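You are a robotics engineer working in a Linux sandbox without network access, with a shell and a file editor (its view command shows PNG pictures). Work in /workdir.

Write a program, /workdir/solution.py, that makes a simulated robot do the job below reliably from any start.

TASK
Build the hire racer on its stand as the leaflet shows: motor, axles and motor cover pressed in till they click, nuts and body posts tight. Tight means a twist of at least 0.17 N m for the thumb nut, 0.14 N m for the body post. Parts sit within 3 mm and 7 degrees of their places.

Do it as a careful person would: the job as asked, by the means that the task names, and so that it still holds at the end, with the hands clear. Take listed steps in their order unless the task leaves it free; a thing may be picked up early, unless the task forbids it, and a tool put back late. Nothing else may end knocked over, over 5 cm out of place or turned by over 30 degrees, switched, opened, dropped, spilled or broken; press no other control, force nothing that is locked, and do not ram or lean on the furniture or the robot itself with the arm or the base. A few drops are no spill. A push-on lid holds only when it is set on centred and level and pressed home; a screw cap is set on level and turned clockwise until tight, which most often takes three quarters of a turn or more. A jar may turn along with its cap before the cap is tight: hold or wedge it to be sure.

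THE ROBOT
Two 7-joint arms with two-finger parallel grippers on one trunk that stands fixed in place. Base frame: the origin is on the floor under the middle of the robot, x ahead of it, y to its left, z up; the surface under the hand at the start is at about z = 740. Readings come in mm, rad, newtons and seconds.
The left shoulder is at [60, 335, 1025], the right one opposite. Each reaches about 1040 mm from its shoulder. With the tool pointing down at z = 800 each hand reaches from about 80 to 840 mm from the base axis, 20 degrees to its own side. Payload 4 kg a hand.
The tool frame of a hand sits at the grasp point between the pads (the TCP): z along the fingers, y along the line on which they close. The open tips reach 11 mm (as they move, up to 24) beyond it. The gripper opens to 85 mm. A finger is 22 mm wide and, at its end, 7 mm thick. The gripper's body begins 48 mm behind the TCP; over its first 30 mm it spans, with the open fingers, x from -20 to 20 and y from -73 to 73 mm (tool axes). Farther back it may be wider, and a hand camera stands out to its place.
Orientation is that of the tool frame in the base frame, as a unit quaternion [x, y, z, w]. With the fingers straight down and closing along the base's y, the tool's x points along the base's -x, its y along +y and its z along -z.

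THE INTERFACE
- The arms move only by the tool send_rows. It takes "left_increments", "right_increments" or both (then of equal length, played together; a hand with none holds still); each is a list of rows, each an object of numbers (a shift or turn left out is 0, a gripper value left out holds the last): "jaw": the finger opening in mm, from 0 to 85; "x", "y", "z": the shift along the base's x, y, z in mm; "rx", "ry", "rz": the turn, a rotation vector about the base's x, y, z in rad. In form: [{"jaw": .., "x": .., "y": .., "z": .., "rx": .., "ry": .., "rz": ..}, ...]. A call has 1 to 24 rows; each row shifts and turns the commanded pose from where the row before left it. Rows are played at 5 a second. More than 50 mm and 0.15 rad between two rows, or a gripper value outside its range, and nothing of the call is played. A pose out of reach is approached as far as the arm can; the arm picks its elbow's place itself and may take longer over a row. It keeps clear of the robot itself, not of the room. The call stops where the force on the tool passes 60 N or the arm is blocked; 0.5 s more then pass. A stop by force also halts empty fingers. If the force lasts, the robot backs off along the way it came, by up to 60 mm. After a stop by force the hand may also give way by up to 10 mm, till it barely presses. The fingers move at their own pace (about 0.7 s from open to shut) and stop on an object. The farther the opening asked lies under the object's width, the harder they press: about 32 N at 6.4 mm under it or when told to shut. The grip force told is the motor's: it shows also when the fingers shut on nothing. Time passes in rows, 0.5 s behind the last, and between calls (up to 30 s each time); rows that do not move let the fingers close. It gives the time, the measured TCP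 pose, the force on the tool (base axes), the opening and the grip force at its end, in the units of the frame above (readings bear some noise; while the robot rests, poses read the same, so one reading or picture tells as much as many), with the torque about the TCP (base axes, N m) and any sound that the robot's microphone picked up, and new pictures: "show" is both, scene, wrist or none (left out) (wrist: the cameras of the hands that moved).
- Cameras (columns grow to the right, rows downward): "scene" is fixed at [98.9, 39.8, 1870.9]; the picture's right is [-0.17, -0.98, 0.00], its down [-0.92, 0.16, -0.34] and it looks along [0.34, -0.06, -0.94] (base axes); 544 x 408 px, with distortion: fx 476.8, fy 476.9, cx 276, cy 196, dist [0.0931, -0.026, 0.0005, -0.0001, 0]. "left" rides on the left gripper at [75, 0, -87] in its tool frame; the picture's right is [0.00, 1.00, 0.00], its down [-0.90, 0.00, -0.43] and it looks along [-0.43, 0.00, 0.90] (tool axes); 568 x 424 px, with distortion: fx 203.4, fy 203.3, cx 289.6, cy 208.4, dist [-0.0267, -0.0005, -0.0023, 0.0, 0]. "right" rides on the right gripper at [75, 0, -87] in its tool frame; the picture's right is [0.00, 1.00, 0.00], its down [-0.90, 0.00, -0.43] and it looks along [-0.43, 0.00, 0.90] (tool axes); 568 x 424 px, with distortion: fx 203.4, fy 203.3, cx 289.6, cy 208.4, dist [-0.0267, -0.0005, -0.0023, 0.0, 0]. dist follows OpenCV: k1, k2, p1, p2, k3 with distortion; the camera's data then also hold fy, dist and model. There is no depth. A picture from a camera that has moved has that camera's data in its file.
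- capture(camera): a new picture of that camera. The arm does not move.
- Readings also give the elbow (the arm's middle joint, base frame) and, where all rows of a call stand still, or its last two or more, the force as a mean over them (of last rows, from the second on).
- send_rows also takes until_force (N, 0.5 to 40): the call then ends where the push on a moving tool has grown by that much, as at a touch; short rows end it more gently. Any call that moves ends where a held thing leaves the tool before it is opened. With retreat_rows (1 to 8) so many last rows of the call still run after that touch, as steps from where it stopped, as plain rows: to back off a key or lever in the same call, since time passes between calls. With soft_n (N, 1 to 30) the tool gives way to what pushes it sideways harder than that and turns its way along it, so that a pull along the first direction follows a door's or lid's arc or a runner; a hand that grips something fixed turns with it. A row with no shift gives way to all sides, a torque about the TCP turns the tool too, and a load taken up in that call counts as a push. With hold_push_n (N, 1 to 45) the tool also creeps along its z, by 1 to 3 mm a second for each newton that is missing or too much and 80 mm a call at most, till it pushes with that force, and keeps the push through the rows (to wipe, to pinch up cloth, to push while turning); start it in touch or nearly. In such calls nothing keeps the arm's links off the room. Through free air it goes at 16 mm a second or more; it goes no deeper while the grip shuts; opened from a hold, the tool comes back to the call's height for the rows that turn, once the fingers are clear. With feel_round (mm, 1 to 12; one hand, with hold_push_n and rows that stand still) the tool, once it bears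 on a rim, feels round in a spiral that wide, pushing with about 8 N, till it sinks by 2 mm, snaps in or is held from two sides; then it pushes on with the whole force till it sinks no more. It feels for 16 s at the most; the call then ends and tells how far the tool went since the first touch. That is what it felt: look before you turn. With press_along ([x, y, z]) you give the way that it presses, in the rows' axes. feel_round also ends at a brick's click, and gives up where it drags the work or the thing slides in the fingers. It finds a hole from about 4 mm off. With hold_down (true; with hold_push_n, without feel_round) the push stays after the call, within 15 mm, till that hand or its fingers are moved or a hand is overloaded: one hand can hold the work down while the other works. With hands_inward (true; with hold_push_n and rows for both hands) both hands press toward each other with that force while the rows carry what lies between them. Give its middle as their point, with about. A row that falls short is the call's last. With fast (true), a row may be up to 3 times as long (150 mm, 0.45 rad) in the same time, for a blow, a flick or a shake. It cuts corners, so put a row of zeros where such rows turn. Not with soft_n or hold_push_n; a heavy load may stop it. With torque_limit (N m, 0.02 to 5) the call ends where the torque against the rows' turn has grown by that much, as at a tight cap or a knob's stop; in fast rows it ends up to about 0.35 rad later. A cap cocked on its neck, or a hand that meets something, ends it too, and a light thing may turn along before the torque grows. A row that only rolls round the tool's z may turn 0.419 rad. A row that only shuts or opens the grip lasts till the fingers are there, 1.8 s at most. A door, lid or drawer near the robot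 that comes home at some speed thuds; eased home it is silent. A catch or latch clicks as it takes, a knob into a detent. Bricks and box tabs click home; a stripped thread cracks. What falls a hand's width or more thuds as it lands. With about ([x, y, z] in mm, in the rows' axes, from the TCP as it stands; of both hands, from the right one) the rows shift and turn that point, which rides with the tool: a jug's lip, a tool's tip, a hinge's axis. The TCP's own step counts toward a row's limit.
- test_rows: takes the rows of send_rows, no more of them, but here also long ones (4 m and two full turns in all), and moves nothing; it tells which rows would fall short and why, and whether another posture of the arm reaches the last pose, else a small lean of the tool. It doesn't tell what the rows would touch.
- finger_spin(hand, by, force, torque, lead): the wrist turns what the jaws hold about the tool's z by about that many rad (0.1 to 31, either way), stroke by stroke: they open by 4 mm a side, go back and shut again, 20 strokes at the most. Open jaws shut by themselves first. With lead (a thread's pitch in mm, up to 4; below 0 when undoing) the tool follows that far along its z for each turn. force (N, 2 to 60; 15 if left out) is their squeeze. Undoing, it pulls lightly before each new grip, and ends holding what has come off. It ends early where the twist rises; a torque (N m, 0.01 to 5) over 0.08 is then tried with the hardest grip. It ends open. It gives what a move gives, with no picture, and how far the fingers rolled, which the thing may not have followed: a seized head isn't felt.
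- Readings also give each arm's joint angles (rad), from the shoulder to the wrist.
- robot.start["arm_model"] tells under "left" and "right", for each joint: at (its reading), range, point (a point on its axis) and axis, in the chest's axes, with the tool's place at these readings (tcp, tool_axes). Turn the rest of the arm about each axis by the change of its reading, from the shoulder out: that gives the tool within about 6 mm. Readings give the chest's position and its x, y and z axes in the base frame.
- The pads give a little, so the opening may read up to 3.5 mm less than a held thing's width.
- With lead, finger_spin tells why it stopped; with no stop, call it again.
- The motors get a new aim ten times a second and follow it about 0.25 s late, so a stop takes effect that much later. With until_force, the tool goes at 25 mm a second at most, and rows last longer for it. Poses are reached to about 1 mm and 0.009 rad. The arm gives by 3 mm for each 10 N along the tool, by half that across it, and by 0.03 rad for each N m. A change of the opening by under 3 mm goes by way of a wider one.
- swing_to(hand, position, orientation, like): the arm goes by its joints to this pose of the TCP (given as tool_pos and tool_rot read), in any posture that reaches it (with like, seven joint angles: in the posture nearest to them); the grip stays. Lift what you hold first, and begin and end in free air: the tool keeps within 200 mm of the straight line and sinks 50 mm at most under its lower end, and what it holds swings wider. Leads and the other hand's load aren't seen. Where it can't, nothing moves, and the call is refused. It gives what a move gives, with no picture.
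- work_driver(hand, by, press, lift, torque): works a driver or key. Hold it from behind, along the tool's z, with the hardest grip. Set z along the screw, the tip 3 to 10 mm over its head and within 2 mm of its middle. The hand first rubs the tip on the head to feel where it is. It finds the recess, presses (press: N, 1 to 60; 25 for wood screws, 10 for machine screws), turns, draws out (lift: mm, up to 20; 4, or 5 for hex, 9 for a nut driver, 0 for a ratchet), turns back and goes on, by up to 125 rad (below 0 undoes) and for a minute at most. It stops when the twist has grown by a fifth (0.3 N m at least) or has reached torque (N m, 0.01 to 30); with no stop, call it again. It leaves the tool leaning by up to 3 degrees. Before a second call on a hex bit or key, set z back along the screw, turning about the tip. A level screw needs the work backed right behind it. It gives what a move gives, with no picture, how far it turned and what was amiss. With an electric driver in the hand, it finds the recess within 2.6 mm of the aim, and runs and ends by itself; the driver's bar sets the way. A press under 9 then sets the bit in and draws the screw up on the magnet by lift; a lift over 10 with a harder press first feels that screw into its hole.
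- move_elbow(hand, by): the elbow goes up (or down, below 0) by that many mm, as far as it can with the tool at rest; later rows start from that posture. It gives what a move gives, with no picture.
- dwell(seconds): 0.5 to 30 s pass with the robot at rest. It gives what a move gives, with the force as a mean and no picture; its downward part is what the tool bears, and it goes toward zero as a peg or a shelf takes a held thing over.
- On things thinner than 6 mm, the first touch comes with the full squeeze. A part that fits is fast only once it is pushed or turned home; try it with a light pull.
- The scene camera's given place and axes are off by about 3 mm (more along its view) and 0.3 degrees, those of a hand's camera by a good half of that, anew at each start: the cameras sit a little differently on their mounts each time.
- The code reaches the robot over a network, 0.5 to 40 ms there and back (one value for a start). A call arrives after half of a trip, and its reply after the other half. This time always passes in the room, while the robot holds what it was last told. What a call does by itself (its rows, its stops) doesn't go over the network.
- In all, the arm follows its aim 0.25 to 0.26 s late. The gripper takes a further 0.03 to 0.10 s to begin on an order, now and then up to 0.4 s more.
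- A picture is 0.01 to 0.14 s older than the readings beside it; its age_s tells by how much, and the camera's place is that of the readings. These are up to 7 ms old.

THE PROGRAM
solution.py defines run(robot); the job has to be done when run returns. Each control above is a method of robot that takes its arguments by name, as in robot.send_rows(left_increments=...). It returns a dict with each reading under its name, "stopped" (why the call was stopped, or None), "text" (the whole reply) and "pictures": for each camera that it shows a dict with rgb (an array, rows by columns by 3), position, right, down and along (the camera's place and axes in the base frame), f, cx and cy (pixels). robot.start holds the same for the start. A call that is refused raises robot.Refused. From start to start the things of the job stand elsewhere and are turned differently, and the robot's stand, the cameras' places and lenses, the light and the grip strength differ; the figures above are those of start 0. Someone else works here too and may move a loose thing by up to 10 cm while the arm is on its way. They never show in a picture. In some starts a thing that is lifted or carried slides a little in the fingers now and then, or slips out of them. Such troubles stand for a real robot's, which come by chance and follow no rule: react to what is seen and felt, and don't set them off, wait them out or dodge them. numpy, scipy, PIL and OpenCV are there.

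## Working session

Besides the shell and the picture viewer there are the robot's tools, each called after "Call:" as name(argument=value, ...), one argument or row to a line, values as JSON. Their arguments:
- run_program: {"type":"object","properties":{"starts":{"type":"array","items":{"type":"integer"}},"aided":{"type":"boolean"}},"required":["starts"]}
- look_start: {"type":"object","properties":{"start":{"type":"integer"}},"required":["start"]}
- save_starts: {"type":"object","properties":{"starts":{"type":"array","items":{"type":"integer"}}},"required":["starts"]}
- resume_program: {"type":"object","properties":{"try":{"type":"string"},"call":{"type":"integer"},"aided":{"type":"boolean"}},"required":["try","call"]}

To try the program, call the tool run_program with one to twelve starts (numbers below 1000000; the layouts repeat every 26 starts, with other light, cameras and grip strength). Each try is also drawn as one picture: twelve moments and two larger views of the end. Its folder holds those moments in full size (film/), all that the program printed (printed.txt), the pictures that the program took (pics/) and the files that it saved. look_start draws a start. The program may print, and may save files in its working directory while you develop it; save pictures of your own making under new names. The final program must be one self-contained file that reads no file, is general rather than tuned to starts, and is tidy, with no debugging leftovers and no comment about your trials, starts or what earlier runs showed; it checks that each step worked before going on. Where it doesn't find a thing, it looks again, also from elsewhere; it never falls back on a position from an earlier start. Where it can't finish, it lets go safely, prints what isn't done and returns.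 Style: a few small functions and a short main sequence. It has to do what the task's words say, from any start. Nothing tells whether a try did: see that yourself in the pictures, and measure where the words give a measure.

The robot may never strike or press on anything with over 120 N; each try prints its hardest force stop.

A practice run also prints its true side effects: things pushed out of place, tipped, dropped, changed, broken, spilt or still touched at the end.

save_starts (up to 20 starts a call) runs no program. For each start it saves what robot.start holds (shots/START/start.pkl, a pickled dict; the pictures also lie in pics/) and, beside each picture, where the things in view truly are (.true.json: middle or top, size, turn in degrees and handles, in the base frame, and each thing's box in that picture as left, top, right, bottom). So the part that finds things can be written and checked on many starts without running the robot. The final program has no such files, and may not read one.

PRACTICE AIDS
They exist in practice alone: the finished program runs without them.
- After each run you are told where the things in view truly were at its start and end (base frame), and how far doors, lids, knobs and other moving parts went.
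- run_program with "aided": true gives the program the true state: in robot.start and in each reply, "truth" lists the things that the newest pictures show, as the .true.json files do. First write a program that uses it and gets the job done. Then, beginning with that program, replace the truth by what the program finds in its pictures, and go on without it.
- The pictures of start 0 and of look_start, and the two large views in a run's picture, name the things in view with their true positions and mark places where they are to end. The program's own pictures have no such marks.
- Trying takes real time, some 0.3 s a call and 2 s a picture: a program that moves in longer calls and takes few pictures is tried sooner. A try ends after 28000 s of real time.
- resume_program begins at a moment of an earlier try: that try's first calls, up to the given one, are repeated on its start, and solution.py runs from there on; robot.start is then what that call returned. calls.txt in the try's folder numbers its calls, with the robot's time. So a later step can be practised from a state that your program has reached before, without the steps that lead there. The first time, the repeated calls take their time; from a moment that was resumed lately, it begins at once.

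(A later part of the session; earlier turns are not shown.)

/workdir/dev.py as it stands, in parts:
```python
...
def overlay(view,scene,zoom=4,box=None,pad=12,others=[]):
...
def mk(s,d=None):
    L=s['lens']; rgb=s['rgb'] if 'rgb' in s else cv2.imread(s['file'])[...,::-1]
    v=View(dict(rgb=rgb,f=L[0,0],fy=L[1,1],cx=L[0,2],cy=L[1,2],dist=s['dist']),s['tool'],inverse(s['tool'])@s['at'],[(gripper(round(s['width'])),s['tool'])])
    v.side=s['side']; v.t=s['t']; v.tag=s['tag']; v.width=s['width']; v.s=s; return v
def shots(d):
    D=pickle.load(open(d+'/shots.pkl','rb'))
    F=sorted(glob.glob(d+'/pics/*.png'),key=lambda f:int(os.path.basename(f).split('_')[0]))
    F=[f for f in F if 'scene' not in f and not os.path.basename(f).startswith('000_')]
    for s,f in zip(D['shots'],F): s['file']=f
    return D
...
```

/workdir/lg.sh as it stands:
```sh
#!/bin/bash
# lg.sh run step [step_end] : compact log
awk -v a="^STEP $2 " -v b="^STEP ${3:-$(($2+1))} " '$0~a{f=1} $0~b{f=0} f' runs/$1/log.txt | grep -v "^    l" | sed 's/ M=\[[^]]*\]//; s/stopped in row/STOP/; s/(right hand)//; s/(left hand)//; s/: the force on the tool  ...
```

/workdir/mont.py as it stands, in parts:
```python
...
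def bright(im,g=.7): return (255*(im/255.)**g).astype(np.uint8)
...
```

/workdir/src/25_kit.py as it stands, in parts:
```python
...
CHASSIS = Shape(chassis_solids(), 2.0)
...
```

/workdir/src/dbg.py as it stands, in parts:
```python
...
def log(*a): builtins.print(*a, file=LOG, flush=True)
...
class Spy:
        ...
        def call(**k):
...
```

```bash
cd /workdir; cat > ins.sh <<'E'
#!/bin/bash
# ins.sh run step : insertion-related lines only
./lg.sh $1 $2 $3 | grep -E "^(STEP|TROUBLE|GRASP|RECOVER|follow_slide|follow_car|height_over|check_seated|confirm|seek|plan_aside)|\{|heard|\[0\.0\] ->" | sed 's/ truetilt/ tt/; s/^\([0-9]*\) t=[0-9]* /\1 /' | cut -c1-150
E
chmod +x ins.sh; ./ins.sh 018_start69 2 | sed -n 12,200p | grep -v follow_car
```

```text
height_over: 22.0
195 r 6r [0 0 0.0 0] {push: 20} -> [471.9 -47.3 820.8 -179.8 0.4] F=[-2.0 1.2 11.1] w=12.9 g=32.6 
196 r 6r [0 0 0.0 0] {push: 35} -> [472.7 -47.4 818.7 -179.8 0.7] F=[-6.0 -3.2 31.8] w=12.9 g=33.2 
height_over: 7.8
follow_slide: moved [-0.1 0.1 2.4 16.5 0.0 -0.3] err=[-0.1 -0.1 -0.4] yaw -1.9 tt 18
TROUBLE t=286 call 202: the rear axle wont go in
RECOVER rear axle
follow_slide: moved [0.0 0.0 0.0 0.0 0.0 0.0] err=[-0.7 -0.1 -0.7] yaw -0.1 tt 8
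209 r 10r [1.1 -0.6 -19.3 0.0] {uf: 4} -> [396.1 -250.8 781.4 -179.9 16.6] F=[-0.1 0.1 0.3] w=12.9 g=33.1 STOP 10 
confirm: True rear axle [399.5 -250.7 767.7 0.0 -0.0 90.0] err=[-0.5 0.3 -0.3] yaw -0.0 tt 7
GRASP right tool [399.5 -250.7 785.2 180.0 0.0] wrist -0.2 w 12 open 28 end [468.6 -47.5 794.0 0.0 0.0 89.6]
221 r 7r [0.3 -0.1 -30.6 0.0] {uf: 5} -> [397.4 -248.9 786.2 179.8 0.2] F=[-0.1 -0.4 0.9] w=29.0 g=0.0 
224 r 1r [0 0 0 0] [0.0] -> [399.8 -250.3 785.4 -179.7 0.5] F=[0.2 -0.3 -0.3] w=12.8 g=33.0 
227 r 7r [0.2 0.2 30.2 0.0] {uf: 10} -> [399.5 -249.7 815.8 -179.7 0.5] F=[0.4 -0.7 -1.1] w=12.8 g=32.7 
follow_slide: moved [0.0 0.0 0.0 0.0 0.0 0.0] err=[-0.7 0.3 -0.5] yaw 0.6 tt 8
235 r 21r [-0.0 0.2 -30.8 0.0] {uf: 3} -> [469.0 -47.2 832.3 179.4 0.3] F=[-0.1 1.4 -0.7] w=12.8 g=32.6 STOP 8 
height_over: 20.6
236 r 6r [0 0 0.0 0] {push: 20} -> [469.6 -47.3 822.8 179.4 0.3] F=[-2.0 -2.6 13.7] w=12.8 g=33.1 
237 r 6r [0 0 0.0 0] {push: 35} -> [470.7 -47.0 819.7 179.7 0.8] F=[-5.6 -5.0 33.6] w=12.8 g=32.6 
height_over: 8.0
follow_slide: moved [0.1 -0.3 2.7 15.5 -0.0 0.3] err=[-0.3 -0.1 0.3] yaw -2.0 tt 18
TROUBLE t=334 call 243: the rear axle wont go in
RECOVER rear axle
follow_slide: moved [0.0 0.0 0.0 0.0 -0.0 -0.0] err=[-0.3 0.4 -0.4] yaw 0.0 tt 9
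250 r 10r [0.0 0.2 -20.0 0.0] {uf: 4} -> [398.4 -249.3 782.4 179.2 15.5] F=[0.3 -0.4 0.2] w=12.8 g=32.6 STOP 10 
confirm: True rear axle [402.3 -248.7 767.7 -0.0 0.0 89.1] err=[0.3 0.3 -0.3] yaw 0.1 tt 11
GRASP right tool [402.3 -248.7 785.2 179.1 0.0] wrist -0.3 w 12 open 28 end [468.4 -47.3 794.0 0.0 0.0 89.5]
260 r 7r [0.6 -0.6 -30.8 -0.0] {uf: 5} -> [400.1 -249.6 786.1 179.2 0.2] F=[0.4 0.8 -0.2] w=28.8 g=0.1 
262 r 1r [0 0 0 0] [0.0] -> [403.3 -249.0 785.2 179.2 0.3] F=[-1.3 0.4 0.1] w=12.9 g=32.9 
265 r 7r [0.6 -0.0 30.1 0.0] {uf: 10} -> [405.9 -249.7 814.1 179.2 0.3] F=[-1.5 -0.3 -0.9] w=12.9 g=32.8 
follow_slide: moved [0.0 0.0 0.0 0.0 0.0 0.0] err=[-0.6 0.5 0.4] yaw 0.4 tt 10
273 r 21r [-2.4 1.1 -30.1 -0.0] {uf: 3} -> [472.4 -47.1 831.9 179.8 0.6] F=[0.5 1.9 -0.2] w=12.9 g=32.5 STOP 7 
height_over: 20.4
274 r 6r [0 0 0.0 0] {push: 20} -> [472.6 -47.3 820.8 179.7 0.9] F=[-1.8 -0.1 11.7] w=12.9 g=32.2 
275 r 6r [0 0 0.0 0] {push: 35} -> [476.6 -48.0 812.2 179.5 0.5] F=[-0.8 -1.2 0.7] w=12.9 g=32.9 stops so far: 1 the hardest at 60 N | STOP 5 : the fo
height_over: 0.6
follow_slide: moved [0.1 -0.7 3.4 16.0 -0.0 0.2] err=[-0.1 0.6 0.3] yaw -3.2 tt 19
TROUBLE t=377 call 281: the rear axle wont go in
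RECOVER rear axle
follow_slide: moved [0.0 0.0 0.0 0.0 0.0 -0.0] err=[0.3 0.4 0.1] yaw 0.7 tt 10
288 r 11r [-0.2 -0.8 -20.6 -0.0] {uf: 4} -> [394.8 -247.3 781.8 179.5 15.6] F=[-1.3 0.1 1.5] w=12.5 g=32.9 stops so far: 1 the hardest at 60 N | STOP 
seek: rear axle [397.8 -256.0 767.7 0.0 0.0 89.6] err=[-0.2 -0.0 -0.3] yaw -0.4 tt 7
confirm: False rear axle [397.8 -256.0 767.7 0.0 0.0 89.6] err=[-0.2 -0.0 -0.3] yaw -0.4 tt 7
confirm: True rear axle [398.3 -256.1 767.7 0.0 0.0 89.5] err=[0.3 -0.1 -0.3] yaw -0.5 tt 7
GRASP right tool [398.3 -256.1 785.2 179.5 0.0] wrist -0.2 w 12 open 28 end [468.4 -47.5 794.0 0.0 0.0 89.6]
316 r 7r [-0.4 -0.3 -30.1 0.0] {uf: 5} -> [398.4 -255.5 783.1 179.4 0.0] F=[0.2 0.6 -0.8] w=27.5 g=0.0 stops so far: 1 the hardest at 60 N
318 r 1r [0 0 0 0] [0.0] -> [398.3 -255.5 784.1 179.5 0.1] F=[-0.6 -0.4 0.1] w=12.8 g=32.7 stops so far: 1 the hardest at 60 N
321 r 6r [0.3 0.8 29.3 -0.0] {uf: 10} -> [398.3 -256.4 813.9 179.5 0.0] F=[0.4 0.2 -0.2] w=12.8 g=33.2 stops so far: 1 the hardest at 60 N
follow_slide: moved [0.0 0.0 0.0 0.0 0.0 0.0] err=[0.2 -0.1 -0.0] yaw 0.0 tt 6
329 r 21r [0.2 0.0 -30.9 0.0] {uf: 3} -> [468.7 -46.7 831.8 179.5 0.3] F=[-0.3 0.6 -1.0] w=12.8 g=33.0 stops so far: 1 the hardest at 60 N | STOP 7 
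height_over: 21.5
330 r 6r [0 0 0.0 0] {push: 20} -> [469.4 -47.0 821.4 179.7 0.4] F=[-1.1 -3.4 13.8] w=12.8 g=33.1 stops so far: 1 the hardest at 60 N
331 r 6r [0 0 0.0 0] {push: 35} -> [470.6 -46.9 818.6 179.5 0.8] F=[-6.1 -6.7 33.5] w=12.8 g=32.7 stops so far: 1 the hardest at 60 N
height_over: 8.3
follow_slide: moved [-0.0 -0.5 2.7 18.2 -0.0 0.1] err=[-0.0 -0.3 0.4] yaw 2.7 tt 19
TROUBLE t=448 call 337: the rear axle wont go in
RECOVER rear axle
follow_slide: moved [0.0 0.0 0.0 0.0 0.0 0.0] err=[0.7 0.4 -0.1] yaw 0.6 tt 8
344 r 11r [0.1 -0.2 -20.1 0.0] {uf: 4} -> [396.6 -248.8 780.8 179.4 18.2] F=[0.5 -0.1 0.8] w=12.8 g=33.1 stops so far: 1 the hardest at 60 N | STOP 11
confirm: True rear axle [400.8 -247.4 767.7 -0.0 0.0 89.3] err=[-0.2 0.6 -0.3] yaw 0.3 tt 5
GRASP right tool [400.8 -247.4 785.2 179.3 0.0] wrist -0.3 w 12 open 28 end [468.5 -47.5 794.0 0.0 0.0 89.6]
354 r 7r [0.4 1.0 -30.4 -0.0] {uf: 5} -> [401.5 -247.3 785.1 179.4 0.1] F=[-0.3 0.8 -0.3] w=28.8 g=0.1 stops so far: 1 the hardest at 60 N
355 r 1r [0 0 0 0] [0.0] -> [401.5 -247.3 785.2 179.4 0.1] F=[0.1 0.2 -0.6] w=13.1 g=33.1 stops so far: 1 the hardest at 60 N
358 r 7r [0.5 0.1 30.1 0.0] {uf: 10} -> [403.1 -248.0 815.3 179.4 0.2] F=[-0.1 0.8 -1.8] w=13.1 g=32.7 stops so far: 1 the hardest at 60 N
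follow_slide: moved [0.0 0.0 0.0 0.0 0.0 0.0] err=[-0.8 0.3 0.2] yaw 0.4 tt 5
366 r 21r [0.2 0.5 -31.3 -0.0] {uf: 3} -> [466.3 -48.1 832.9 180.0 0.1] F=[0.4 2.8 0.6] w=13.1 g=32.5 stops so far: 1 the hardest at 60 N | STOP 8 
height_over: 21.4
367 r 6r [0 0 0.0 0] {push: 20} -> [467.2 -47.2 821.8 179.8 0.8] F=[-3.0 0.6 13.3] w=13.1 g=32.7 stops so far: 1 the hardest at 60 N
368 r 6r [0 0 0.0 0] {push: 35} -> [467.1 -47.2 818.7 179.8 0.6] F=[-7.2 -2.7 33.2] w=13.1 g=32.8 stops so far: 1 the hardest at 60 N
height_over: 7.2
TROUBLE t=491 call 374: the rear axle has shifted in the fingers
RECOVER rear axle
TROUBLE t=498 call 379: the rear axle has shifted in the fingers
381 r 11r [-0.4 -0.2 -20.7 0.0] {uf: 4} -> [400.7 -249.0 781.0 179.4 0.5] F=[-1.2 0.4 4.4] w=12.6 g=32.8 stops so far: 1 the hardest at 60 N
seek: rear axle [399.1 -223.2 767.7 0.0 0.0 89.4] err=[0.1 -0.2 -0.3] yaw 0.4 tt 43
confirm: False rear axle [399.1 -223.2 767.7 0.0 0.0 89.4] err=[0.1 -0.2 -0.3] yaw 0.4 tt 43
confirm: True rear axle [399.3 -223.3 767.7 0.0 0.0 89.4] err=[0.3 -0.3 -0.3] yaw 0.4 tt 43
GRASP right tool [399.3 -223.3 785.2 179.4 0.0] wrist -0.3 w 12 open 28 end [468.5 -47.3 794.0 0.0 0.0 89.6]
409 r 7r [-0.3 0.3 -30.2 0.0] {uf: 5} -> [398.1 -224.6 785.3 179.5 0.3] F=[-0.4 0.2 -0.3] w=27.8 g=0.0 stops so far: 1 the hardest at 60 N
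410 r 1r [0 0 0 0] [0.0] -> [398.2 -224.6 785.3 179.5 0.3] F=[-0.2 0.3 0.8] w=12.7 g=32.2 stops so far: 1 the hardest at 60 N
413 r 7r [-0.7 -0.8 30.1 0.0] {uf: 10} -> [398.2 -225.5 817.5 179.5 0.4] F=[-0.1 -0.7 -1.9] w=12.7 g=33.2 stops so far: 1 the hardest at 60 N
follow_slide: moved [0.0 0.0 0.0 0.0 0.0 0.0] err=[-0.5 -0.1 -0.0] yaw -0.4 tt 40
421 r 21r [0.2 -0.1 -31.1 0.0] {uf: 3} -> [467.6 -47.3 832.0 179.5 0.3] F=[-0.6 -0.1 1.1] w=12.7 g=33.0 stops so far: 1 the hardest at 60 N | STOP 7 
height_over: 20.4
422 r 6r [0 0 0.0 0] {push: 20} -> [468.5 -47.0 821.8 179.7 0.3] F=[-2.3 -2.7 13.9] w=12.7 g=32.9 stops so far: 1 the hardest at 60 N
423 r 6r [0 0 0.0 0] {push: 35} -> [469.5 -46.9 819.5 179.7 1.0] F=[-6.4 -7.2 34.8] w=12.7 g=32.8 stops so far: 1 the hardest at 60 N
height_over: 7.9
follow_slide: moved [0.1 -0.6 3.0 15.9 -0.0 0.1] err=[0.5 -0.4 0.1] yaw -11.1 tt 40
TROUBLE t=559 call 429: the rear axle wont go in
TROUBLE t=559 call 429: the rear axle cant be fitted
RECOVER rear axle
follow_slide: moved [0.0 0.0 0.0 -0.0 0.0 0.0] err=[0.3 0.3 0.2] yaw 0.3 tt 37
436 r 11r [0.6 -0.0 -20.6 0.0] {uf: 4} -> [396.8 -248.3 781.6 179.1 16.0] F=[-0.1 0.5 -1.4] w=12.7 g=33.3 stops so far: 1 the hardest at 60 N | STOP 1
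```

```bash
cd /workdir; cat > noise.py <<'E'
import re,sys,numpy as np
def calls(run):
    out=[]
    for l in open(f'runs/{run}/log.txt'):
        m=re.match(r'    \. (\d+) t=(\d+) (.) (\S+) \[([^]]*)\](.*?)-> \[([^]]*)\] F=\[([^]]*)\](.*)',l)
        if m: out.append(dict(n=int(m[1]),t=int(m[2]),h=m[3],k=m[4],d=np.array(m[5].split(),float),o=m[6],p=np.array(m[7].split(),float),F=np.array(m[8].split(),float),x=m[9]))
    return out
if __name__=='__main__':
  for run in sys.argv[1:]:
    C=calls(run)
    for h in 'lr':
        c=[x for x in C if x['h']==h]; E={}
        for a,b in zip(c,c[1:]):
            if 'stopped' in b['x'] or 'push' in b['o'] or 'push' in a['o'] or 'stopped' in a['x'] or not b['k'].endswith('r'): continue
            e=b['p'][:3]-a['p'][:3]-b['d'][:3]
            if np.abs(e).max()>8: continue
            kind='still' if not np.abs(b['d']).any() else 'tiny' if np.abs(b['d'][:3]).max()<4 and abs(b['d'][3])<.1 else 'uf' if 'until' in b['o'] else 'short' if np.abs(b['d'][:3]).max()<50 and abs(b['d'][3])<.1 else 'long'
            E.setdefault(kind,[]).append(e)
        print(run,h,*(f"{k}({len(v)}) {np.std(v,0).round(2).tolist()}" for k,v in sorted(E.items())))
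E
python3 noise.py 016_start2 018_start65 018_start66 018_start69 018_start76; sed -n 190,197p runs/018_start69/calls.txt | cut -c1-300
```

```text
016_start2 l long(83) [1.14, 0.99, 1.4] short(73) [0.85, 0.64, 0.93] still(102) [0.28, 0.31, 0.32] tiny(172) [0.55, 0.49, 0.55] uf(21) [0.49, 0.61, 0.96]
016_start2 r long(110) [0.92, 1.19, 1.26] short(54) [0.94, 0.79, 1.27] still(103) [0.3, 0.35, 0.43] tiny(128) [0.5, 0.53, 0.55] uf(22) [0.67, 0.57, 0.7]
018_start65 l long(92) [1.56, 1.54, 1.43] short(87) [1.07, 1.04, 1.22] still(112) [0.2, 0.27, 0.36] tiny(50) [0.72, 0.63, 0.69] uf(24) [1.04, 0.97, 1.14]
018_start65 r long(138) [1.22, 1.22, 1.46] short(78) [1.15, 1.1, 0.87] still(133) [0.66, 0.41, 0.43] tiny(63) [1.01, 0.69, 0.62] uf(24) [0.81, 0.8, 1.19]
018_start66 l long(29) [1.43, 1.39, 1.37] short(14) [0.91, 0.64, 1.8] still(26) [0.35, 0.45, 0.57] tiny(9) [0.44, 0.55, 0.56] uf(8) [0.48, 0.9, 1.73]
018_start66 r long(145) [1.08, 1.01, 1.26] short(91) [0.81, 0.82, 1.0] still(163) [0.3, 0.33, 0.44] tiny(56) [0.63, 0.57, 0.58] uf(35) [0.69, 0.73, 0.92]
018_start69 l long(26) [1.56, 1.76, 2.15] short(21) [0.96, 0.89, 1.24] still(29) [0.3, 0.28, 0.26] tiny(11) [0.5, 0.97, 0.5] uf(7) [0.55, 1.39, 0.5]
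018_start69 r long(57) [1.66, 1.29, 1.59] short(55) [1.28, 1.23, 1.18] still(65) [0.3, 0.38, 0.34] tiny(25) [0.84, 0.66, 0.53] uf(13) [1.11, 1.11, 1.34]
018_start76 l long(147) [1.03, 1.07, 1.22] short(120) [0.88, 0.77, 0.96] still(162) [0.24, 0.34, 0.37] tiny(57) [0.59, 0.63, 0.66] uf(35) [0.72, 0.76, 0.85]
018_start76 r long(113) [1.15, 1.04, 1.04] short(78) [0.83, 0.84, 0.96] still(116) [0.35, 0.27, 0.42] tiny(29) [0.57, 0.38, 0.56] uf(23) [0.95, 0.66, 0.65]
190 273.8 s send_rows
191 273.8 s capture
192 274.9 s send_rows
193 275.6 s send_rows
194 277.3 s send_rows
195 279.1 s send_rows
196 280.8 s send_rows
197 283.0 s send_rows
```

```bash
cd /workdir; for r in 016_start2 018_start65 018_start66 018_start76; do echo "== $r"; ./ins.sh $r 2 | grep -E "GRASP.*w 12|follow_|2[0-9]r .*uf: 3|push|height|TROUBLE|check" | sed 's/ stops so far.*60 N//; s/ w=[^ ]* g=[^ ]*//'; done | cut -c1-135
```

```text
== 016_start2
GRASP right tool [400.7 -347.3 785.2 175.1 0.0] wrist -0.0 w 12 open 28 end [469.2 -97.6 794.0 0.0 0.0 89.9]
follow_slide: moved [0.0 0.0 0.0 0.0 0.0 0.0] err=[-0.4 0.0 -0.3] yaw -0.2 tt 6
follow_car: [469.7 49.9 740.0 0.0 0.0 89.8]
153 r 21r [0.0 0.0 -31.0 0.0] {uf: 3} -> [470.3 -97.4 832.3 179.8 0.3] F=[0.5 -0.5 0.1] STOP 8 
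height_over: 20.7
height_over: 20.7
height_over: 20.7
height_over: 20.7
follow_slide: moved [0.0 0.0 0.0 0.0 0.0 0.0] err=[-0.5 -0.2 0.1] yaw -0.2 tt 6
follow_car: [469.6 49.9 740.0 0.0 0.0 89.9]
166 r 21r [0.0 0.0 -31.0 0.0] {uf: 3} -> [471.2 -97.4 831.9 -179.9 0.3] F=[0.4 0.0 0.8] STOP 8 
height_over: 20.3
height_over: 20.3
height_over: 20.3
height_over: 20.3
follow_slide: moved [0.0 0.0 0.0 0.0 0.0 0.0] err=[-0.7 -0.3 -0.7] yaw 0.2 tt 7
follow_car: [469.7 49.7 740.0 0.0 0.0 89.9]
179 r 21r [0.0 0.0 -31.0 0.0] {uf: 3} -> [468.2 -97.8 831.9 -179.8 0.5] F=[-0.5 0.7 -0.5] STOP 8 
height_over: 20.3
height_over: 20.3
height_over: 20.3
height_over: 20.3
follow_slide: moved [0.0 0.0 0.0 0.0 0.0 0.0] err=[0.4 0.4 -0.3] yaw 0.2 tt 6
follow_car: [469.9 49.9 740.0 0.0 0.0 89.9]
192 r 21r [0.0 0.0 -31.0 0.0] {uf: 3} -> [471.1 -97.4 832.1 179.5 0.3] F=[0.5 0.3 0.6] STOP 7 
height_over: 20.5
height_over: 20.5
height_over: 20.5
height_over: 20.5
follow_slide: moved [0.0 0.0 0.0 0.0 0.0 0.0] err=[-0.5 -0.3 -0.5] yaw -0.3 tt 6
follow_car: [469.7 49.6 740.0 0.0 0.0 89.9]
205 r 21r [0.0 0.0 -31.0 0.0] {uf: 3} -> [470.1 -96.1 830.9 -179.9 0.3] F=[-1.2 -0.1 -0.7] STOP 7 
height_over: 19.3
206 r 6r [0 0 0.0 0] {push: 20} -> [470.3 -96.6 811.4 -179.9 0.4] F=[-4.6 -5.8 18.8] heard: snap
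check_seated: [1.0, -0.1, -1.1, 0.7, -0.3, 0.1] seat err=[-0.6 -0.4 0.0] yaw -0.1 tt 7
== 018_start65
follow_slide: moved [0.0 0.0 0.0 0.0 0.0 0.0] err=[-1.2 0.7 -1.8] yaw 0.0 tt 6
GRASP right tool [411.3 -379.2 785.2 -177.4 0.0] wrist 0.2 w 12 open 28 end [470.9 -147.3 794.0 0.0 0.0 90.2]
follow_slide: moved [0.0 0.0 0.0 0.0 0.0 0.0] err=[0.3 -0.4 -0.5] yaw 0.0 tt 8
follow_car: [470.3 -0.7 740.0 0.0 0.0 90.7]
166 r 21r [-0.2 -0.1 -30.6 0.0] {uf: 3} -> [471.7 -147.8 819.8 -179.5 0.3] F=[0.2 1.8 -1.5] STOP 15 
height_over: 7.5
167 r 6r [0 0 0.0 0] {push: 20} -> [472.0 -147.8 811.6 -179.5 0.2] F=[-6.1 0.2 18.7] heard: snap
check_seated: [1.1, 0.5, -0.8, 0.3, -0.2, -0.1] seat err=[-0.0 -0.7 0.0] yaw 0.7 tt 8
== 018_start66
follow_slide: moved [0.0 0.0 0.0 0.0 0.0 0.0] err=[-0.5 -0.4 0.0] yaw 0.2 tt 0
TROUBLE t=317 call 230: the body post slipped from the fingers
GRASP right tool [528.6 -496.5 785.2 -171.1 0.0] wrist 0.5 w 12 open 28 end [619.9 -248.0 794.0 0.0 0.0 90.1]
follow_slide: moved [0.0 0.0 0.0 0.0 0.0 0.0] err=[0.6 0.2 -0.3] yaw -0.1 tt 8
follow_car: [619.4 -101.0 740.0 0.0 0.0 90.2]
254 r 21r [-0.2 0.7 -31.3 0.0] {uf: 3} -> [620.5 -247.8 817.4 -179.7 0.2] F=[-1.0 1.6 -1.9] STOP 17 
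height_over: 5.9
255 r 6r [0 0 0.0 0] {push: 20} -> [620.8 -247.9 811.1 -179.5 0.4] F=[-8.7 1.5 18.4] heard: snap
check_seated: [0.9, 0.1, -0.2, 0.3, -0.2, 0.2] seat err=[0.8 -1.0 0.0] yaw 0.2 tt 8
== 018_start76
follow_slide: moved [0.0 0.0 0.0 0.0 0.0 0.0] err=[0.3 -0.4 -0.6] yaw -0.4 tt 2
GRASP right tool [499.9 -331.3 785.2 -180.0 0.0] wrist -0.0 w 12 open 28 end [568.7 -96.5 794.0 0.0 0.0 89.5]
follow_slide: moved [0.0 0.0 0.0 0.0 0.0 0.0] err=[-0.2 -0.3 -0.2] yaw 0.1 tt 9
follow_car: [569.4 50.2 740.0 0.0 0.0 89.9]
258 r 21r [-0.1 -0.1 -31.1 -0.0] {uf: 3} -> [570.7 -96.5 833.7 -179.9 0.4] F=[0.0 -0.3 0.5] STOP 8 
height_over: 20.6
259 r 6r [0 0 0.0 0] {push: 20} -> [571.2 -96.7 821.6 180.0 0.4] F=[-4.6 -3.5 13.4] 
260 r 6r [0 0 0.0 0] {push: 35} -> [575.1 -96.5 811.8 -179.8 1.3] F=[1.7 0.1 0.1] | STOP 5 : the for
height_over: -1.3
follow_slide: moved [-0.1 -0.1 2.7 14.9 0.0 -0.1] err=[0.2 0.2 -2.3] yaw -2.3 tt 19
follow_car: [569.6 50.0 740.0 0.0 0.0 89.6]
TROUBLE t=373 call 266: the rear axle wont go in
follow_slide: moved [0.1 0.8 2.0 1.1 0.0 0.0] err=[-0.0 0.3 -0.3] yaw -0.5 tt 10
GRASP right tool [477.0 -324.4 785.2 179.5 0.0] wrist -0.0 w 12 open 28 end [568.5 -97.0 794.0 0.0 0.0 89.6]
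follow_slide: moved [0.0 0.0 0.0 0.0 0.0 0.0] err=[-0.3 -0.3 0.3] yaw 0.6 tt 10
follow_car: [569.6 49.9 740.0 0.0 0.0 89.6]
295 r 21r [-0.0 -0.2 -31.1 0.0] {uf: 3} -> [570.1 -96.9 832.1 179.5 0.4] F=[0.4 0.0 0.4] | STOP 8 
height_over: 20.4
296 r 6r [0 0 0.0 0] {push: 20} -> [570.4 -97.0 821.0 179.4 0.3] F=[-1.3 -0.8 13.8]
297 r 6r [0 0 0.0 0] {push: 35} -> [576.0 -96.8 811.6 179.5 2.0] F=[1.2 -3.2 26.7]
height_over: -0.1
follow_slide: moved [0.1 -0.1 0.4 14.9 0.0 -0.0] err=[-0.3 0.3 -4.6] yaw -3.5 tt 20
follow_car: [569.6 49.7 740.0 0.0 0.0 89.5]
306 r 21r [0.2 -0.2 -31.0 0.0] {uf: 3} -> [565.8 -97.1 825.9 179.5 14.9] F=[0.7 -0.3 0.7] | STOP 12 
height_over: 15.1
307 r 6r [0 0 0.0 0] {push: 20} -> [567.0 -97.0 815.5 179.4 15.1] F=[-2.8 -3.3 13.0]
308 r 6r [0 0 0.0 0] {push: 35} -> [571.3 -96.7 810.3 179.4 16.3] F=[-3.3 -6.1 32.7]
height_over: -0.4
follow_slide: moved [0.1 -0.7 -0.4 14.2 0.0 0.1] err=[1.5 0.3 -9.8] yaw -4.2 tt 23
follow_car: [569.6 49.6 740.0 0.0 0.0 89.5]
TROUBLE t=430 call 314: the rear axle wont go in
follow_slide: moved [0.0 0.0 0.0 -0.0 0.0 0.0] err=[3.5 -0.3 -8.2] yaw -1.4 tt 13
GRASP right tool [470.4 -333.6 785.2 179.1 0.0] wrist -0.0 w 12 open 28 end [568.4 -97.4 794.0 0.0 0.0 89.5]
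follow_slide: moved [0.0 0.0 0.0 0.0 0.0 0.0] err=[-1.1 -0.2 -0.3] yaw 0.6 tt 8
follow_car: [569.6 49.8 740.0 0.0 0.0 89.6]
360 r 21r [-0.4 -0.1 -30.8 0.0] {uf: 3} -> [568.7 -96.9 832.3 179.5 0.3] F=[-0.5 0.3 -0.1] | STOP 7 
height_over: 20.5
361 r 6r [0 0 0.0 0] {push: 20} -> [568.8 -96.8 820.9 179.5 0.3] F=[-2.5 -0.8 12.8]
362 r 6r [0 0 0.0 0] {push: 35} -> [573.9 -96.9 803.0 179.5 1.2] F=[1.1 -1.6 19.7]
height_over: -8.8
follow_slide: moved [0.0 -0.6 4.9 5.4 0.0 0.2] err=[-0.9 -0.3 -1.7] yaw 1.7 tt 13
follow_car: [569.5 49.8 740.0 0.0 0.0 89.6]
TROUBLE t=499 call 368: the rear axle wont go in
follow_slide: moved [-0.0 0.3 1.7 1.0 -0.0 0.0] err=[-1.1 0.3 -0.4] yaw 0.6 tt 12
GRASP right tool [473.6 -310.2 785.2 179.4 0.0] wrist -0.1 w 12 open 23.0 end [568.5 -97.2 794.0 0.0 0.0 89.6]
follow_slide: moved [0.0 0.0 0.0 0.0 0.0 0.0] err=[-0.5 0.2 -0.2] yaw -0.2 tt 20
follow_car: [569.6 49.8 740.0 0.0 0.0 89.6]
414 r 21r [0.2 -0.3 -30.9 -0.0] {uf: 3} -> [568.5 -96.6 814.4 179.5 0.0] F=[-0.5 -1.5 -1.5] | STOP 1
height_over: 3.2
415 r 6r [0 0 0.0 0] {push: 20} -> [569.3 -96.4 810.7 179.5 0.3] F=[-6.0 -5.4 19.2] heard: snap |
check_seated: [0.4, -0.1, -1.1, 0.7, -0.4, -0.0] seat err=[0.5 -0.2 -0.0] yaw 0.6 tt 20
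```

```bash
cd /workdir; cat > show.py <<'E'
# show.py run call... : pictures with held part / chassis overlay
from dev import *
D=shots('runs/'+sys.argv[1]); ims=[]; over=os.environ.get('O','1')=='1'; box=eval(os.environ.get('B','(84,20,484,330)')); z=float(os.environ.get('Z',1.6))
for c in map(int,sys.argv[2:]):
    s=min(D['shots'],key=lambda s:abs(s['call']-c)); v=mk(s)
    scene=([(SHAPES[s['held'][0]],v.tool@s['held'][1])] if s['held'] else [])+[(CHASSIS,s['car'])]
    im=overlay(v,scene,z,box) if over else bright(cv2.resize(v.rgb[box[1]:box[3],box[0]:box[2]].clip(0,255).astype(np.uint8),None,fx=z,fy=z,interpolation=cv2.INTER_CUBIC))
    im=np.ascontiguousarray(im); cv2.putText(im,str(s['call']),(5,20),0,.7,(255,255,0),2); ims.append(im)
n=int(os.environ.get('C',3)); ims+=[ims[0]*0]*(-len(ims)%n) if len(ims)>n else []
cv2.imwrite('v/a.png',np.vstack([np.hstack(ims[i:i+n]) for i in range(0,len(ims),n)])[...,::-1])
E
O=0 Z=2.2 C=2 python3 show.py 018_start69 191 202
```

```text
(no output)
```

View /workdir/v/a.png

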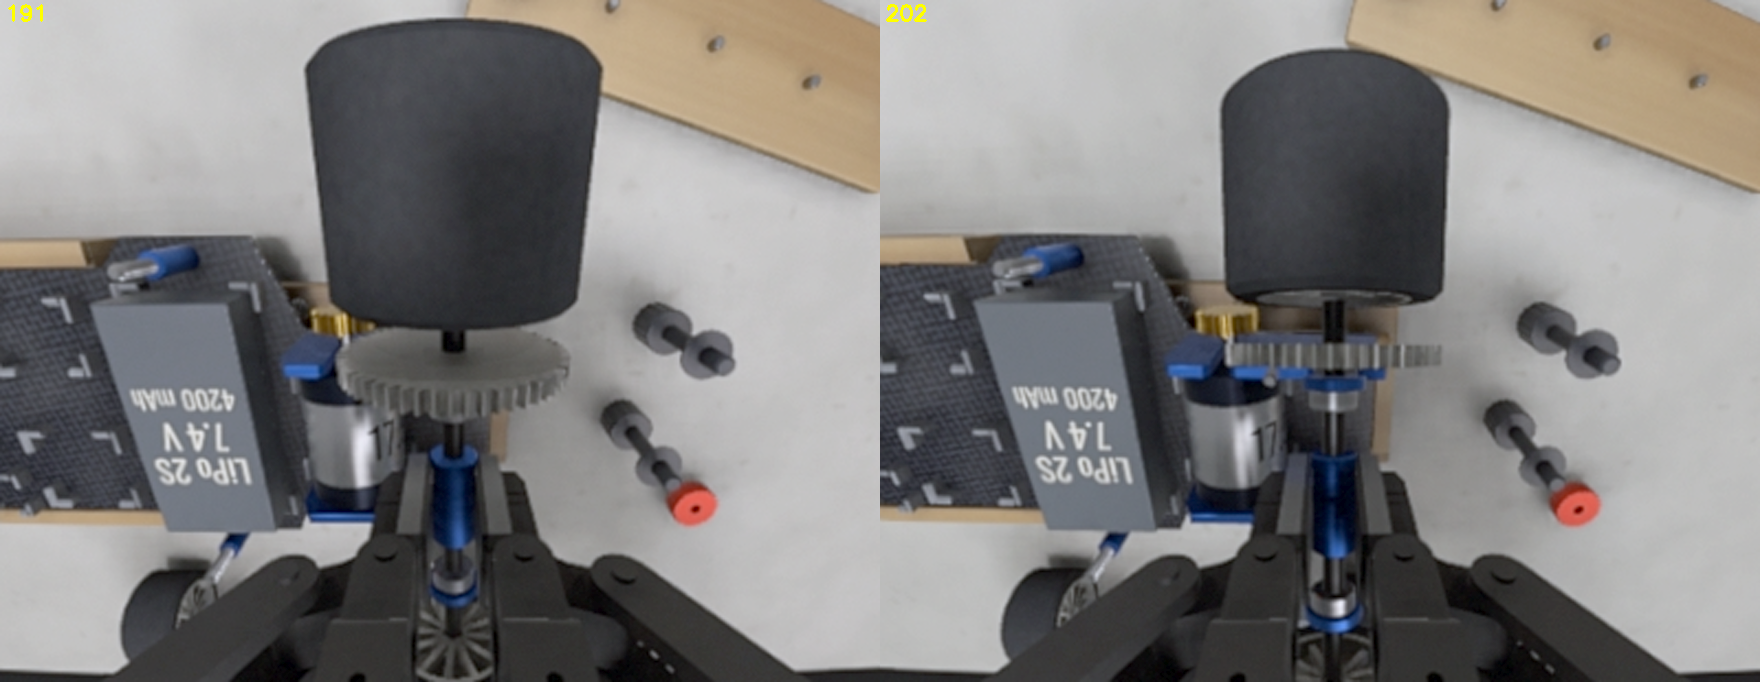

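```bash
cd /workdir; cat > ins.sh <<'E'
#!/bin/bash
./lg.sh $1 $2 $3 | grep -E "^(STEP|TROUBLE|GRASP|RECOVER|follow_slide|follow_car|height_over|check_seated|seek|plan_aside)|uf: 3|push|heard" | sed 's/ truetilt/ tt/; s/^\([0-9]*\) t=[0-9]* /\1 /; s/ stops so far.*60 N//; s/ w=[^ ]* g=[^ ]*//; s/moved \[[-0. ]*\] //; s/ 740.0 0.0 0.0//' | cut -c1-135
E
for a in "018_start66 1" "018_start76 1" "018_start65 5" "018_start76 4"; do echo "== $a"; ./ins.sh $a; done
```

```text
== 018_start66 1
STEP 1 press_in motor t=155 call 84 cpu 40
GRASP right tool [489.4 -377.9 773.0 157.8 0.0] wrist -0.3 w 35.5 open 51.5 end [620.2 -210.4 792.0 0.0 0.0 90.1]
follow_slide: moved [-0.0 -0.3 -1.7 0.2 0.0 -0.1] err=[-0.5 0.3 -0.8] yaw 0.2 tt 11
follow_car: [619.6 -101.1 90.2]
105 r 24r [-0.1 0.3 -35.3 -0.0] {uf: 3} -> [620.5 -212.2 845.5 -179.7 0.6] F=[0.4 0.2 -0.7] STOP 5 
height_over: 36.8
height_over: 36.8
follow_slide: err=[-0.7 0.0 -0.6] yaw 0.2 tt 11
follow_car: [619.6 -101.1 90.2]
112 r 24r [0.0 0.3 -35.1 -0.0] {uf: 3} -> [620.8 -210.9 845.0 -179.5 0.5] F=[-1.3 1.0 -0.9] STOP 6 
height_over: 36.3
height_over: 36.3
follow_slide: err=[0.1 -0.2 -0.2] yaw 0.2 tt 11
follow_car: [619.6 -101.0 90.2]
119 r 24r [0.0 -0.1 -35.2 -0.0] {uf: 3} -> [617.5 -212.1 846.0 -179.7 0.5] F=[-0.6 1.2 -0.4] STOP 5 
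height_over: 37.3
height_over: 37.3
follow_slide: err=[-0.3 0.1 -1.0] yaw -0.1 tt 11
follow_car: [619.7 -101.2 90.1]
126 r 24r [-0.1 -0.1 -35.1 0.0] {uf: 3} -> [620.0 -211.3 845.3 -179.9 0.5] F=[-0.3 -0.3 -1.2] STOP 6 
height_over: 36.6
height_over: 36.6
follow_slide: err=[-0.1 -0.6 -0.5] yaw -0.0 tt 11
follow_car: [619.6 -101.4 90.1]
133 r 24r [-0.1 -0.2 -35.1 0.0] {uf: 3} -> [619.2 -210.3 844.9 -179.8 0.3] F=[-0.5 0.7 -2.4] STOP 6 
height_over: 36.2
height_over: 36.2
follow_slide: err=[-0.0 -0.1 -1.1] yaw -0.5 tt 11
follow_car: [619.6 -101.1 90.2]
140 r 24r [-0.1 0.3 -35.2 0.0] {uf: 3} -> [621.6 -210.7 844.9 -179.8 0.6] F=[0.5 0.2 0.0] STOP 6 
height_over: 36.2
height_over: 36.2
follow_slide: err=[0.0 -0.4 -0.6] yaw 0.3 tt 11
follow_car: [619.6 -101.1 90.1]
147 r 24r [0.1 0.0 -35.1 -0.0] {uf: 3} -> [615.7 -211.0 845.9 -179.5 0.4] F=[0.1 0.5 -1.7] STOP 6 
height_over: 37.2
height_over: 37.2
TROUBLE t=217 call 148: the motor wont go in
RECOVER motor
follow_slide: err=[0.3 0.1 -0.8] yaw -0.1 tt 11
GRASP right tool [500.6 -375.4 773.0 91.2 0.0] wrist -1.5 w 35.5 open 51.5 end [619.9 -211.1 792.0 0.0 0.0 90.1]
follow_slide: err=[-0.2 -0.1 0.3] yaw -0.1 tt 11
follow_car: [619.5 -101.0 90.1]
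179 r 24r [0.3 -0.2 -35.3 -0.0] {uf: 3} -> [619.3 -211.3 812.0 -179.5 0.1] F=[-0.6 0.5 -1.5] 
180 r 6r [0.1 -0.0 -8.8 -0.0] {uf: 3} -> [619.6 -210.6 807.0 -179.5 0.2] F=[0.6 0.5 0.3] heard: snap | STOP 6 
height_over: 0.4
181 r 6r [0 0 0.0 0] {push: 20} -> [619.6 -210.6 806.9 -179.5 0.2] F=[-4.9 0.2 17.9] 
check_seated: [1.2, 0.6, -1.9, -0.9, -0.0, 0.1] seat err=[1.0 0.0 0.0] yaw 0.1 tt 11
== 018_start76 1
STEP 1 press_in motor t=175 call 104 cpu 43
GRASP left tool [439.6 -200.8 773.0 175.1 0.0] wrist -0.9 w 35.5 open 51.5 end [569.6 -59.9 792.0 0.0 0.0 89.9]
follow_slide: err=[-0.4 0.4 0.2] yaw -0.3 tt 11
follow_car: [570.1 50.3 89.8]
125 l 24r [-0.1 0.2 -35.4 -0.0] {uf: 3} -> [560.1 -60.2 844.2 -179.8 0.1] F=[0.5 -1.0 -0.8] STOP 5 
height_over: 37.4
height_over: 37.4
follow_slide: err=[-0.6 0.1 0.4] yaw -0.3 tt 11
follow_car: [570.2 50.5 89.9]
132 l 24r [-0.1 0.1 -35.1 0.0] {uf: 3} -> [561.2 -60.0 844.0 179.7 0.2] F=[-1.0 0.6 -0.6] STOP 5 
height_over: 37.3
height_over: 37.3
follow_slide: err=[-0.6 0.0 0.1] yaw 0.0 tt 11
follow_car: [570.2 50.3 89.9]
139 l 24r [-0.0 -0.1 -35.2 -0.0] {uf: 3} -> [558.0 -59.2 817.0 180.0 0.1] F=[0.0 0.1 0.6] STOP 24 
height_over: 10.2
140 l 6r [0 0 0.0 0] {push: 20} -> [558.2 -59.5 816.7 179.9 0.1] F=[-5.3 4.6 18.3] 
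141 l 6r [0 0 0.0 0] {push: 35} -> [559.5 -60.3 816.6 180.0 0.3] F=[-7.9 5.3 34.9] 
height_over: 9.9
follow_slide: err=[0.3 0.2 -0.2] yaw -0.5 tt 11
follow_car: [569.9 50.5 89.6]
150 l 24r [-0.0 -0.1 -35.2 0.0] {uf: 3} -> [559.3 -61.1 844.5 179.5 0.2] F=[0.3 -1.1 -2.2] STOP 5 
height_over: 37.8
height_over: 37.8
follow_slide: err=[0.0 0.1 0.3] yaw -0.4 tt 11
follow_car: [569.9 50.5 89.6]
157 l 24r [0.1 0.1 -35.2 0.0] {uf: 3} -> [558.8 -58.9 817.0 179.5 0.2] F=[0.3 0.1 0.3] STOP 23 
height_over: 10.3
158 l 6r [0 0 0.0 0] {push: 20} -> [558.9 -59.1 816.7 179.7 0.3] F=[-5.6 4.0 19.3] 
159 l 6r [0 0 0.0 0] {push: 35} -> [560.3 -60.1 816.8 179.8 0.4] F=[-6.9 5.7 33.8] 
height_over: 10.1
follow_slide: err=[-0.3 -0.0 0.6] yaw -0.3 tt 11
follow_car: [569.8 50.5 89.5]
168 l 24r [0.2 0.3 -35.3 -0.0] {uf: 3} -> [560.5 -60.0 844.1 179.7 0.3] F=[0.2 1.3 -1.0] STOP 6 
height_over: 37.4
height_over: 37.4
follow_slide: err=[-0.4 0.4 0.3] yaw 0.3 tt 11
follow_car: [570.0 50.3 89.5]
175 l 24r [0.2 0.2 -35.1 -0.0] {uf: 3} -> [556.1 -60.1 844.7 179.7 0.1] F=[0.6 -0.3 0.6] STOP 5 
height_over: 37.9
height_over: 37.9
TROUBLE t=256 call 176: the motor wont go in
RECOVER motor
follow_slide: err=[0.1 0.1 -0.0] yaw -0.4 tt 11
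GRASP left tool [500.7 -200.5 773.0 134.3 0.0] wrist -0.1 w 35.5 open 46.5 end [569.1 -59.7 792.0 0.0 0.0 89.5]
follow_slide: err=[-0.2 0.4 0.0] yaw -0.4 tt 11
follow_car: [569.9 50.5 89.5]
206 l 24r [0.2 -0.2 -35.1 -0.0] {uf: 3} -> [567.5 -59.0 810.1 179.5 0.3] F=[-0.1 -0.3 -1.4] 
207 l 6r [0.0 -0.1 -8.8 -0.0] {uf: 3} -> [567.3 -59.9 806.8 179.5 0.3] F=[-0.1 -1.8 1.1] heard: snap | STOP 6 
height_over: 0.2
208 l 6r [0 0 0.0 0] {push: 20} -> [567.3 -59.9 806.7 179.5 0.3] F=[-4.6 2.7 18.7] 
check_seated: [0.5, 0.3, -1.6, -0.8, -0.0, -0.7] seat err=[0.3 0.4 0.0] yaw -0.5 tt 10
== 018_start65 5
STEP 5 press_in speed controller t=350 call 254 cpu 48
GRASP left tool [606.8 214.5 772.1 -140.0 0.0] wrist -0.9 w 36 open 52 end [441.1 16.1 773.0 0.0 0.0 90.4]
follow_slide: err=[-0.8 -0.2 -1.0] yaw 0.0 tt 0
follow_car: [470.2 0.1 90.6]
276 l 10r [-0.0 0.3 -13.9 0.0] {uf: 3} -> [440.4 14.9 812.5 -179.5 0.3] F=[-0.6 0.4 -0.3] STOP 5 
height_over: 7.0
height_over: 7.0
follow_slide: err=[-0.7 -0.6 -1.1] yaw 0.5 tt 0
follow_car: [470.2 -0.0 90.6]
282 l 10r [-0.0 -0.1 -13.6 0.0] {uf: 3} -> [442.2 15.6 813.2 -179.4 0.4] F=[0.1 0.1 0.5] STOP 5 
height_over: 7.7
height_over: 7.7
follow_slide: err=[-0.9 0.3 -1.0] yaw 0.5 tt 0
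follow_car: [470.0 0.2 90.6]
289 l 10r [-0.0 -0.0 -14.0 -0.0] {uf: 3} -> [437.1 15.0 813.3 -179.5 0.3] F=[0.1 -1.0 0.2] STOP 5 
height_over: 7.8
height_over: 7.8
follow_slide: err=[-1.0 0.3 -0.9] yaw 0.5 tt 0
follow_car: [470.0 0.4 90.6]
296 l 10r [0.0 -0.3 -13.6 -0.0] {uf: 3} -> [439.6 15.6 811.5 -179.0 0.3] F=[-0.5 0.1 -0.6] STOP 6 
height_over: 6.0
height_over: 6.0
follow_slide: err=[-0.0 0.2 -0.7] yaw 0.5 tt 0
follow_car: [470.2 0.3 90.5]
303 l 10r [0.1 -0.0 -14.1 0.0] {uf: 3} -> [439.6 16.6 811.9 -179.4 0.4] F=[-1.2 -0.4 -0.1] STOP 7 
height_over: 6.4
height_over: 6.4
follow_slide: err=[-0.8 0.3 -0.3] yaw 0.5 tt 0
follow_car: [470.1 0.3 90.5]
310 l 10r [-0.2 -0.2 -14.0 0.0] {uf: 3} -> [442.5 15.4 813.2 -179.8 0.2] F=[-0.6 -1.0 -0.1] STOP 4 
height_over: 7.7
height_over: 7.7
follow_slide: err=[-0.9 -0.1 -1.2] yaw -0.3 tt 0
follow_car: [470.1 0.0 90.5]
318 l 10r [-0.2 0.1 -14.3 -0.0] {uf: 3} -> [437.0 15.0 813.0 -179.3 0.5] F=[-0.6 0.1 1.0] STOP 5 
height_over: 7.5
height_over: 7.5
TROUBLE t=415 call 319: the speed controller wont go in
RECOVER speed controller
follow_slide: err=[-0.3 -0.1 -0.6] yaw 0.5 tt 0
GRASP left tool [528.3 250.2 772.1 -179.2 0.0] wrist -0.2 w 36 open 52 end [441.0 15.8 773.0 0.0 0.0 90.5]
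follow_slide: err=[0.4 0.4 -0.7] yaw 0.1 tt 0
follow_car: [470.2 0.2 90.5]
348 l 10r [0.2 0.0 -13.8 -0.0] {uf: 3} -> [440.4 16.4 811.4 -179.4 0.3] F=[1.0 -0.4 0.4] STOP 5 
height_over: 6.6
height_over: 6.6
follow_slide: err=[0.3 -0.2 -0.9] yaw 0.6 tt 1
follow_car: [470.2 0.2 90.5]
355 l 10r [0.1 0.3 -14.1 0.0] {uf: 3} -> [441.3 15.6 811.2 -179.4 0.2] F=[0.2 0.3 -0.7] STOP 5 
height_over: 6.4
height_over: 6.4
follow_slide: err=[0.1 -0.4 -0.8] yaw 0.5 tt 0
follow_car: [470.1 0.1 90.5]
361 l 10r [-0.4 0.1 -14.0 0.0] {uf: 3} -> [440.1 15.6 804.7 -179.4 0.4] F=[3.1 1.0 0.6] STOP 10 
height_over: -0.1
362 l 6r [0 0 0.0 0] {push: 6} -> [440.1 15.6 804.6 -179.4 0.3] F=[1.3 0.4 6.5] 
check_seated: [-1.0, 0.2, -0.6, -0.1, -0.2, 0.2] seat err=[-0.1 -0.2 -0.4] yaw 0.5 tt 0
== 018_start76 4
STEP 4 press_in receiver t=598 call 446 cpu 79
GRASP left tool [547.0 283.5 771.8 74.3 0.0] wrist 1.7 w 34 open 50 end [600.7 65.9 773.0 0.0 0.0 89.4]
follow_slide: moved [-0.0 1.0 2.2 18.8 0.0 -0.0] err=[2.1 0.1 1.7] yaw -0.4 tt 0
follow_car: [569.4 50.5 89.3]
467 l 10r [-0.0 0.2 -14.3 -0.0] {uf: 3} -> [592.3 65.6 806.6 179.7 18.9] F=[-0.5 0.3 0.5] | STOP 6 
height_over: 6.0
height_over: 6.0
follow_slide: err=[1.7 -0.2 1.6] yaw 0.1 tt 19
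follow_car: [569.7 50.7 89.4]
474 l 10r [0.2 0.1 -14.2 0.0] {uf: 3} -> [592.9 66.0 806.5 179.1 18.9] F=[1.4 -0.5 1.0] | STOP 7 
height_over: 5.9
height_over: 5.9
follow_slide: err=[1.5 -0.1 1.7] yaw -0.4 tt 19
follow_car: [569.8 50.6 89.4]
481 l 10r [0.1 0.0 -14.1 -0.0] {uf: 3} -> [592.3 66.2 806.4 179.5 18.6] F=[0.0 -0.2 1.4] | STOP 7 
height_over: 5.7
height_over: 5.7
follow_slide: err=[1.2 -0.3 2.1] yaw -0.5 tt 19
follow_car: [569.7 50.6 89.4]
488 l 10r [0.1 -0.1 -14.2 -0.0] {uf: 3} -> [593.0 64.8 806.7 179.4 18.9] F=[0.6 1.0 0.3] | STOP 7 
height_over: 6.1
height_over: 6.1
follow_slide: err=[1.6 -0.4 2.0] yaw 0.4 tt 19
follow_car: [569.8 50.0 89.4]
495 l 10r [0.1 0.4 -13.8 0.0] {uf: 3} -> [592.3 66.4 806.5 179.4 18.8] F=[0.3 -1.5 0.7] | STOP 7 
height_over: 5.9
height_over: 5.9
follow_slide: err=[1.3 -0.3 1.5] yaw 0.4 tt 19
follow_car: [569.9 50.6 89.3]
502 l 10r [0.1 0.0 -13.8 0.0] {uf: 3} -> [594.7 66.0 807.0 179.3 18.9] F=[-0.7 -0.7 0.4] | STOP 6 
height_over: 6.4
height_over: 6.4
follow_slide: err=[1.4 0.1 2.5] yaw 0.4 tt 19
follow_car: [570.0 50.5 89.4]
509 l 10r [-0.2 0.0 -14.0 0.0] {uf: 3} -> [592.1 66.4 806.6 179.4 18.9] F=[2.6 -0.2 1.0] | STOP 6 
height_over: 6.0
height_over: 6.0
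TROUBLE t=669 call 510: the receiver wont go in
RECOVER receiver
follow_slide: err=[0.5 2.1 1.9] yaw -0.3 tt 19
GRASP left tool [576.3 276.7 771.8 -90.7 0.0] wrist -1.7 w 34 open 50 end [601.1 66.2 773.0 0.0 0.0 89.4]
follow_slide: err=[0.2 -0.1 -0.6] yaw 0.2 tt 0
follow_car: [569.3 50.5 89.3]
540 l 10r [0.1 0.1 -13.5 0.0] {uf: 3} -> [600.6 65.8 806.9 179.1 0.4] F=[1.0 -0.1 0.3] | STOP 10 
height_over: 0.1
541 l 6r [0 0 0.0 0] {push: 6} -> [600.8 65.7 806.7 179.2 0.3] F=[-1.5 0.4 6.8]
check_seated: [-0.7, -0.7, -0.7, 0.3, -0.0, -0.8] seat err=[-0.5 0.2 -0.4] yaw 0.3 tt 0
```

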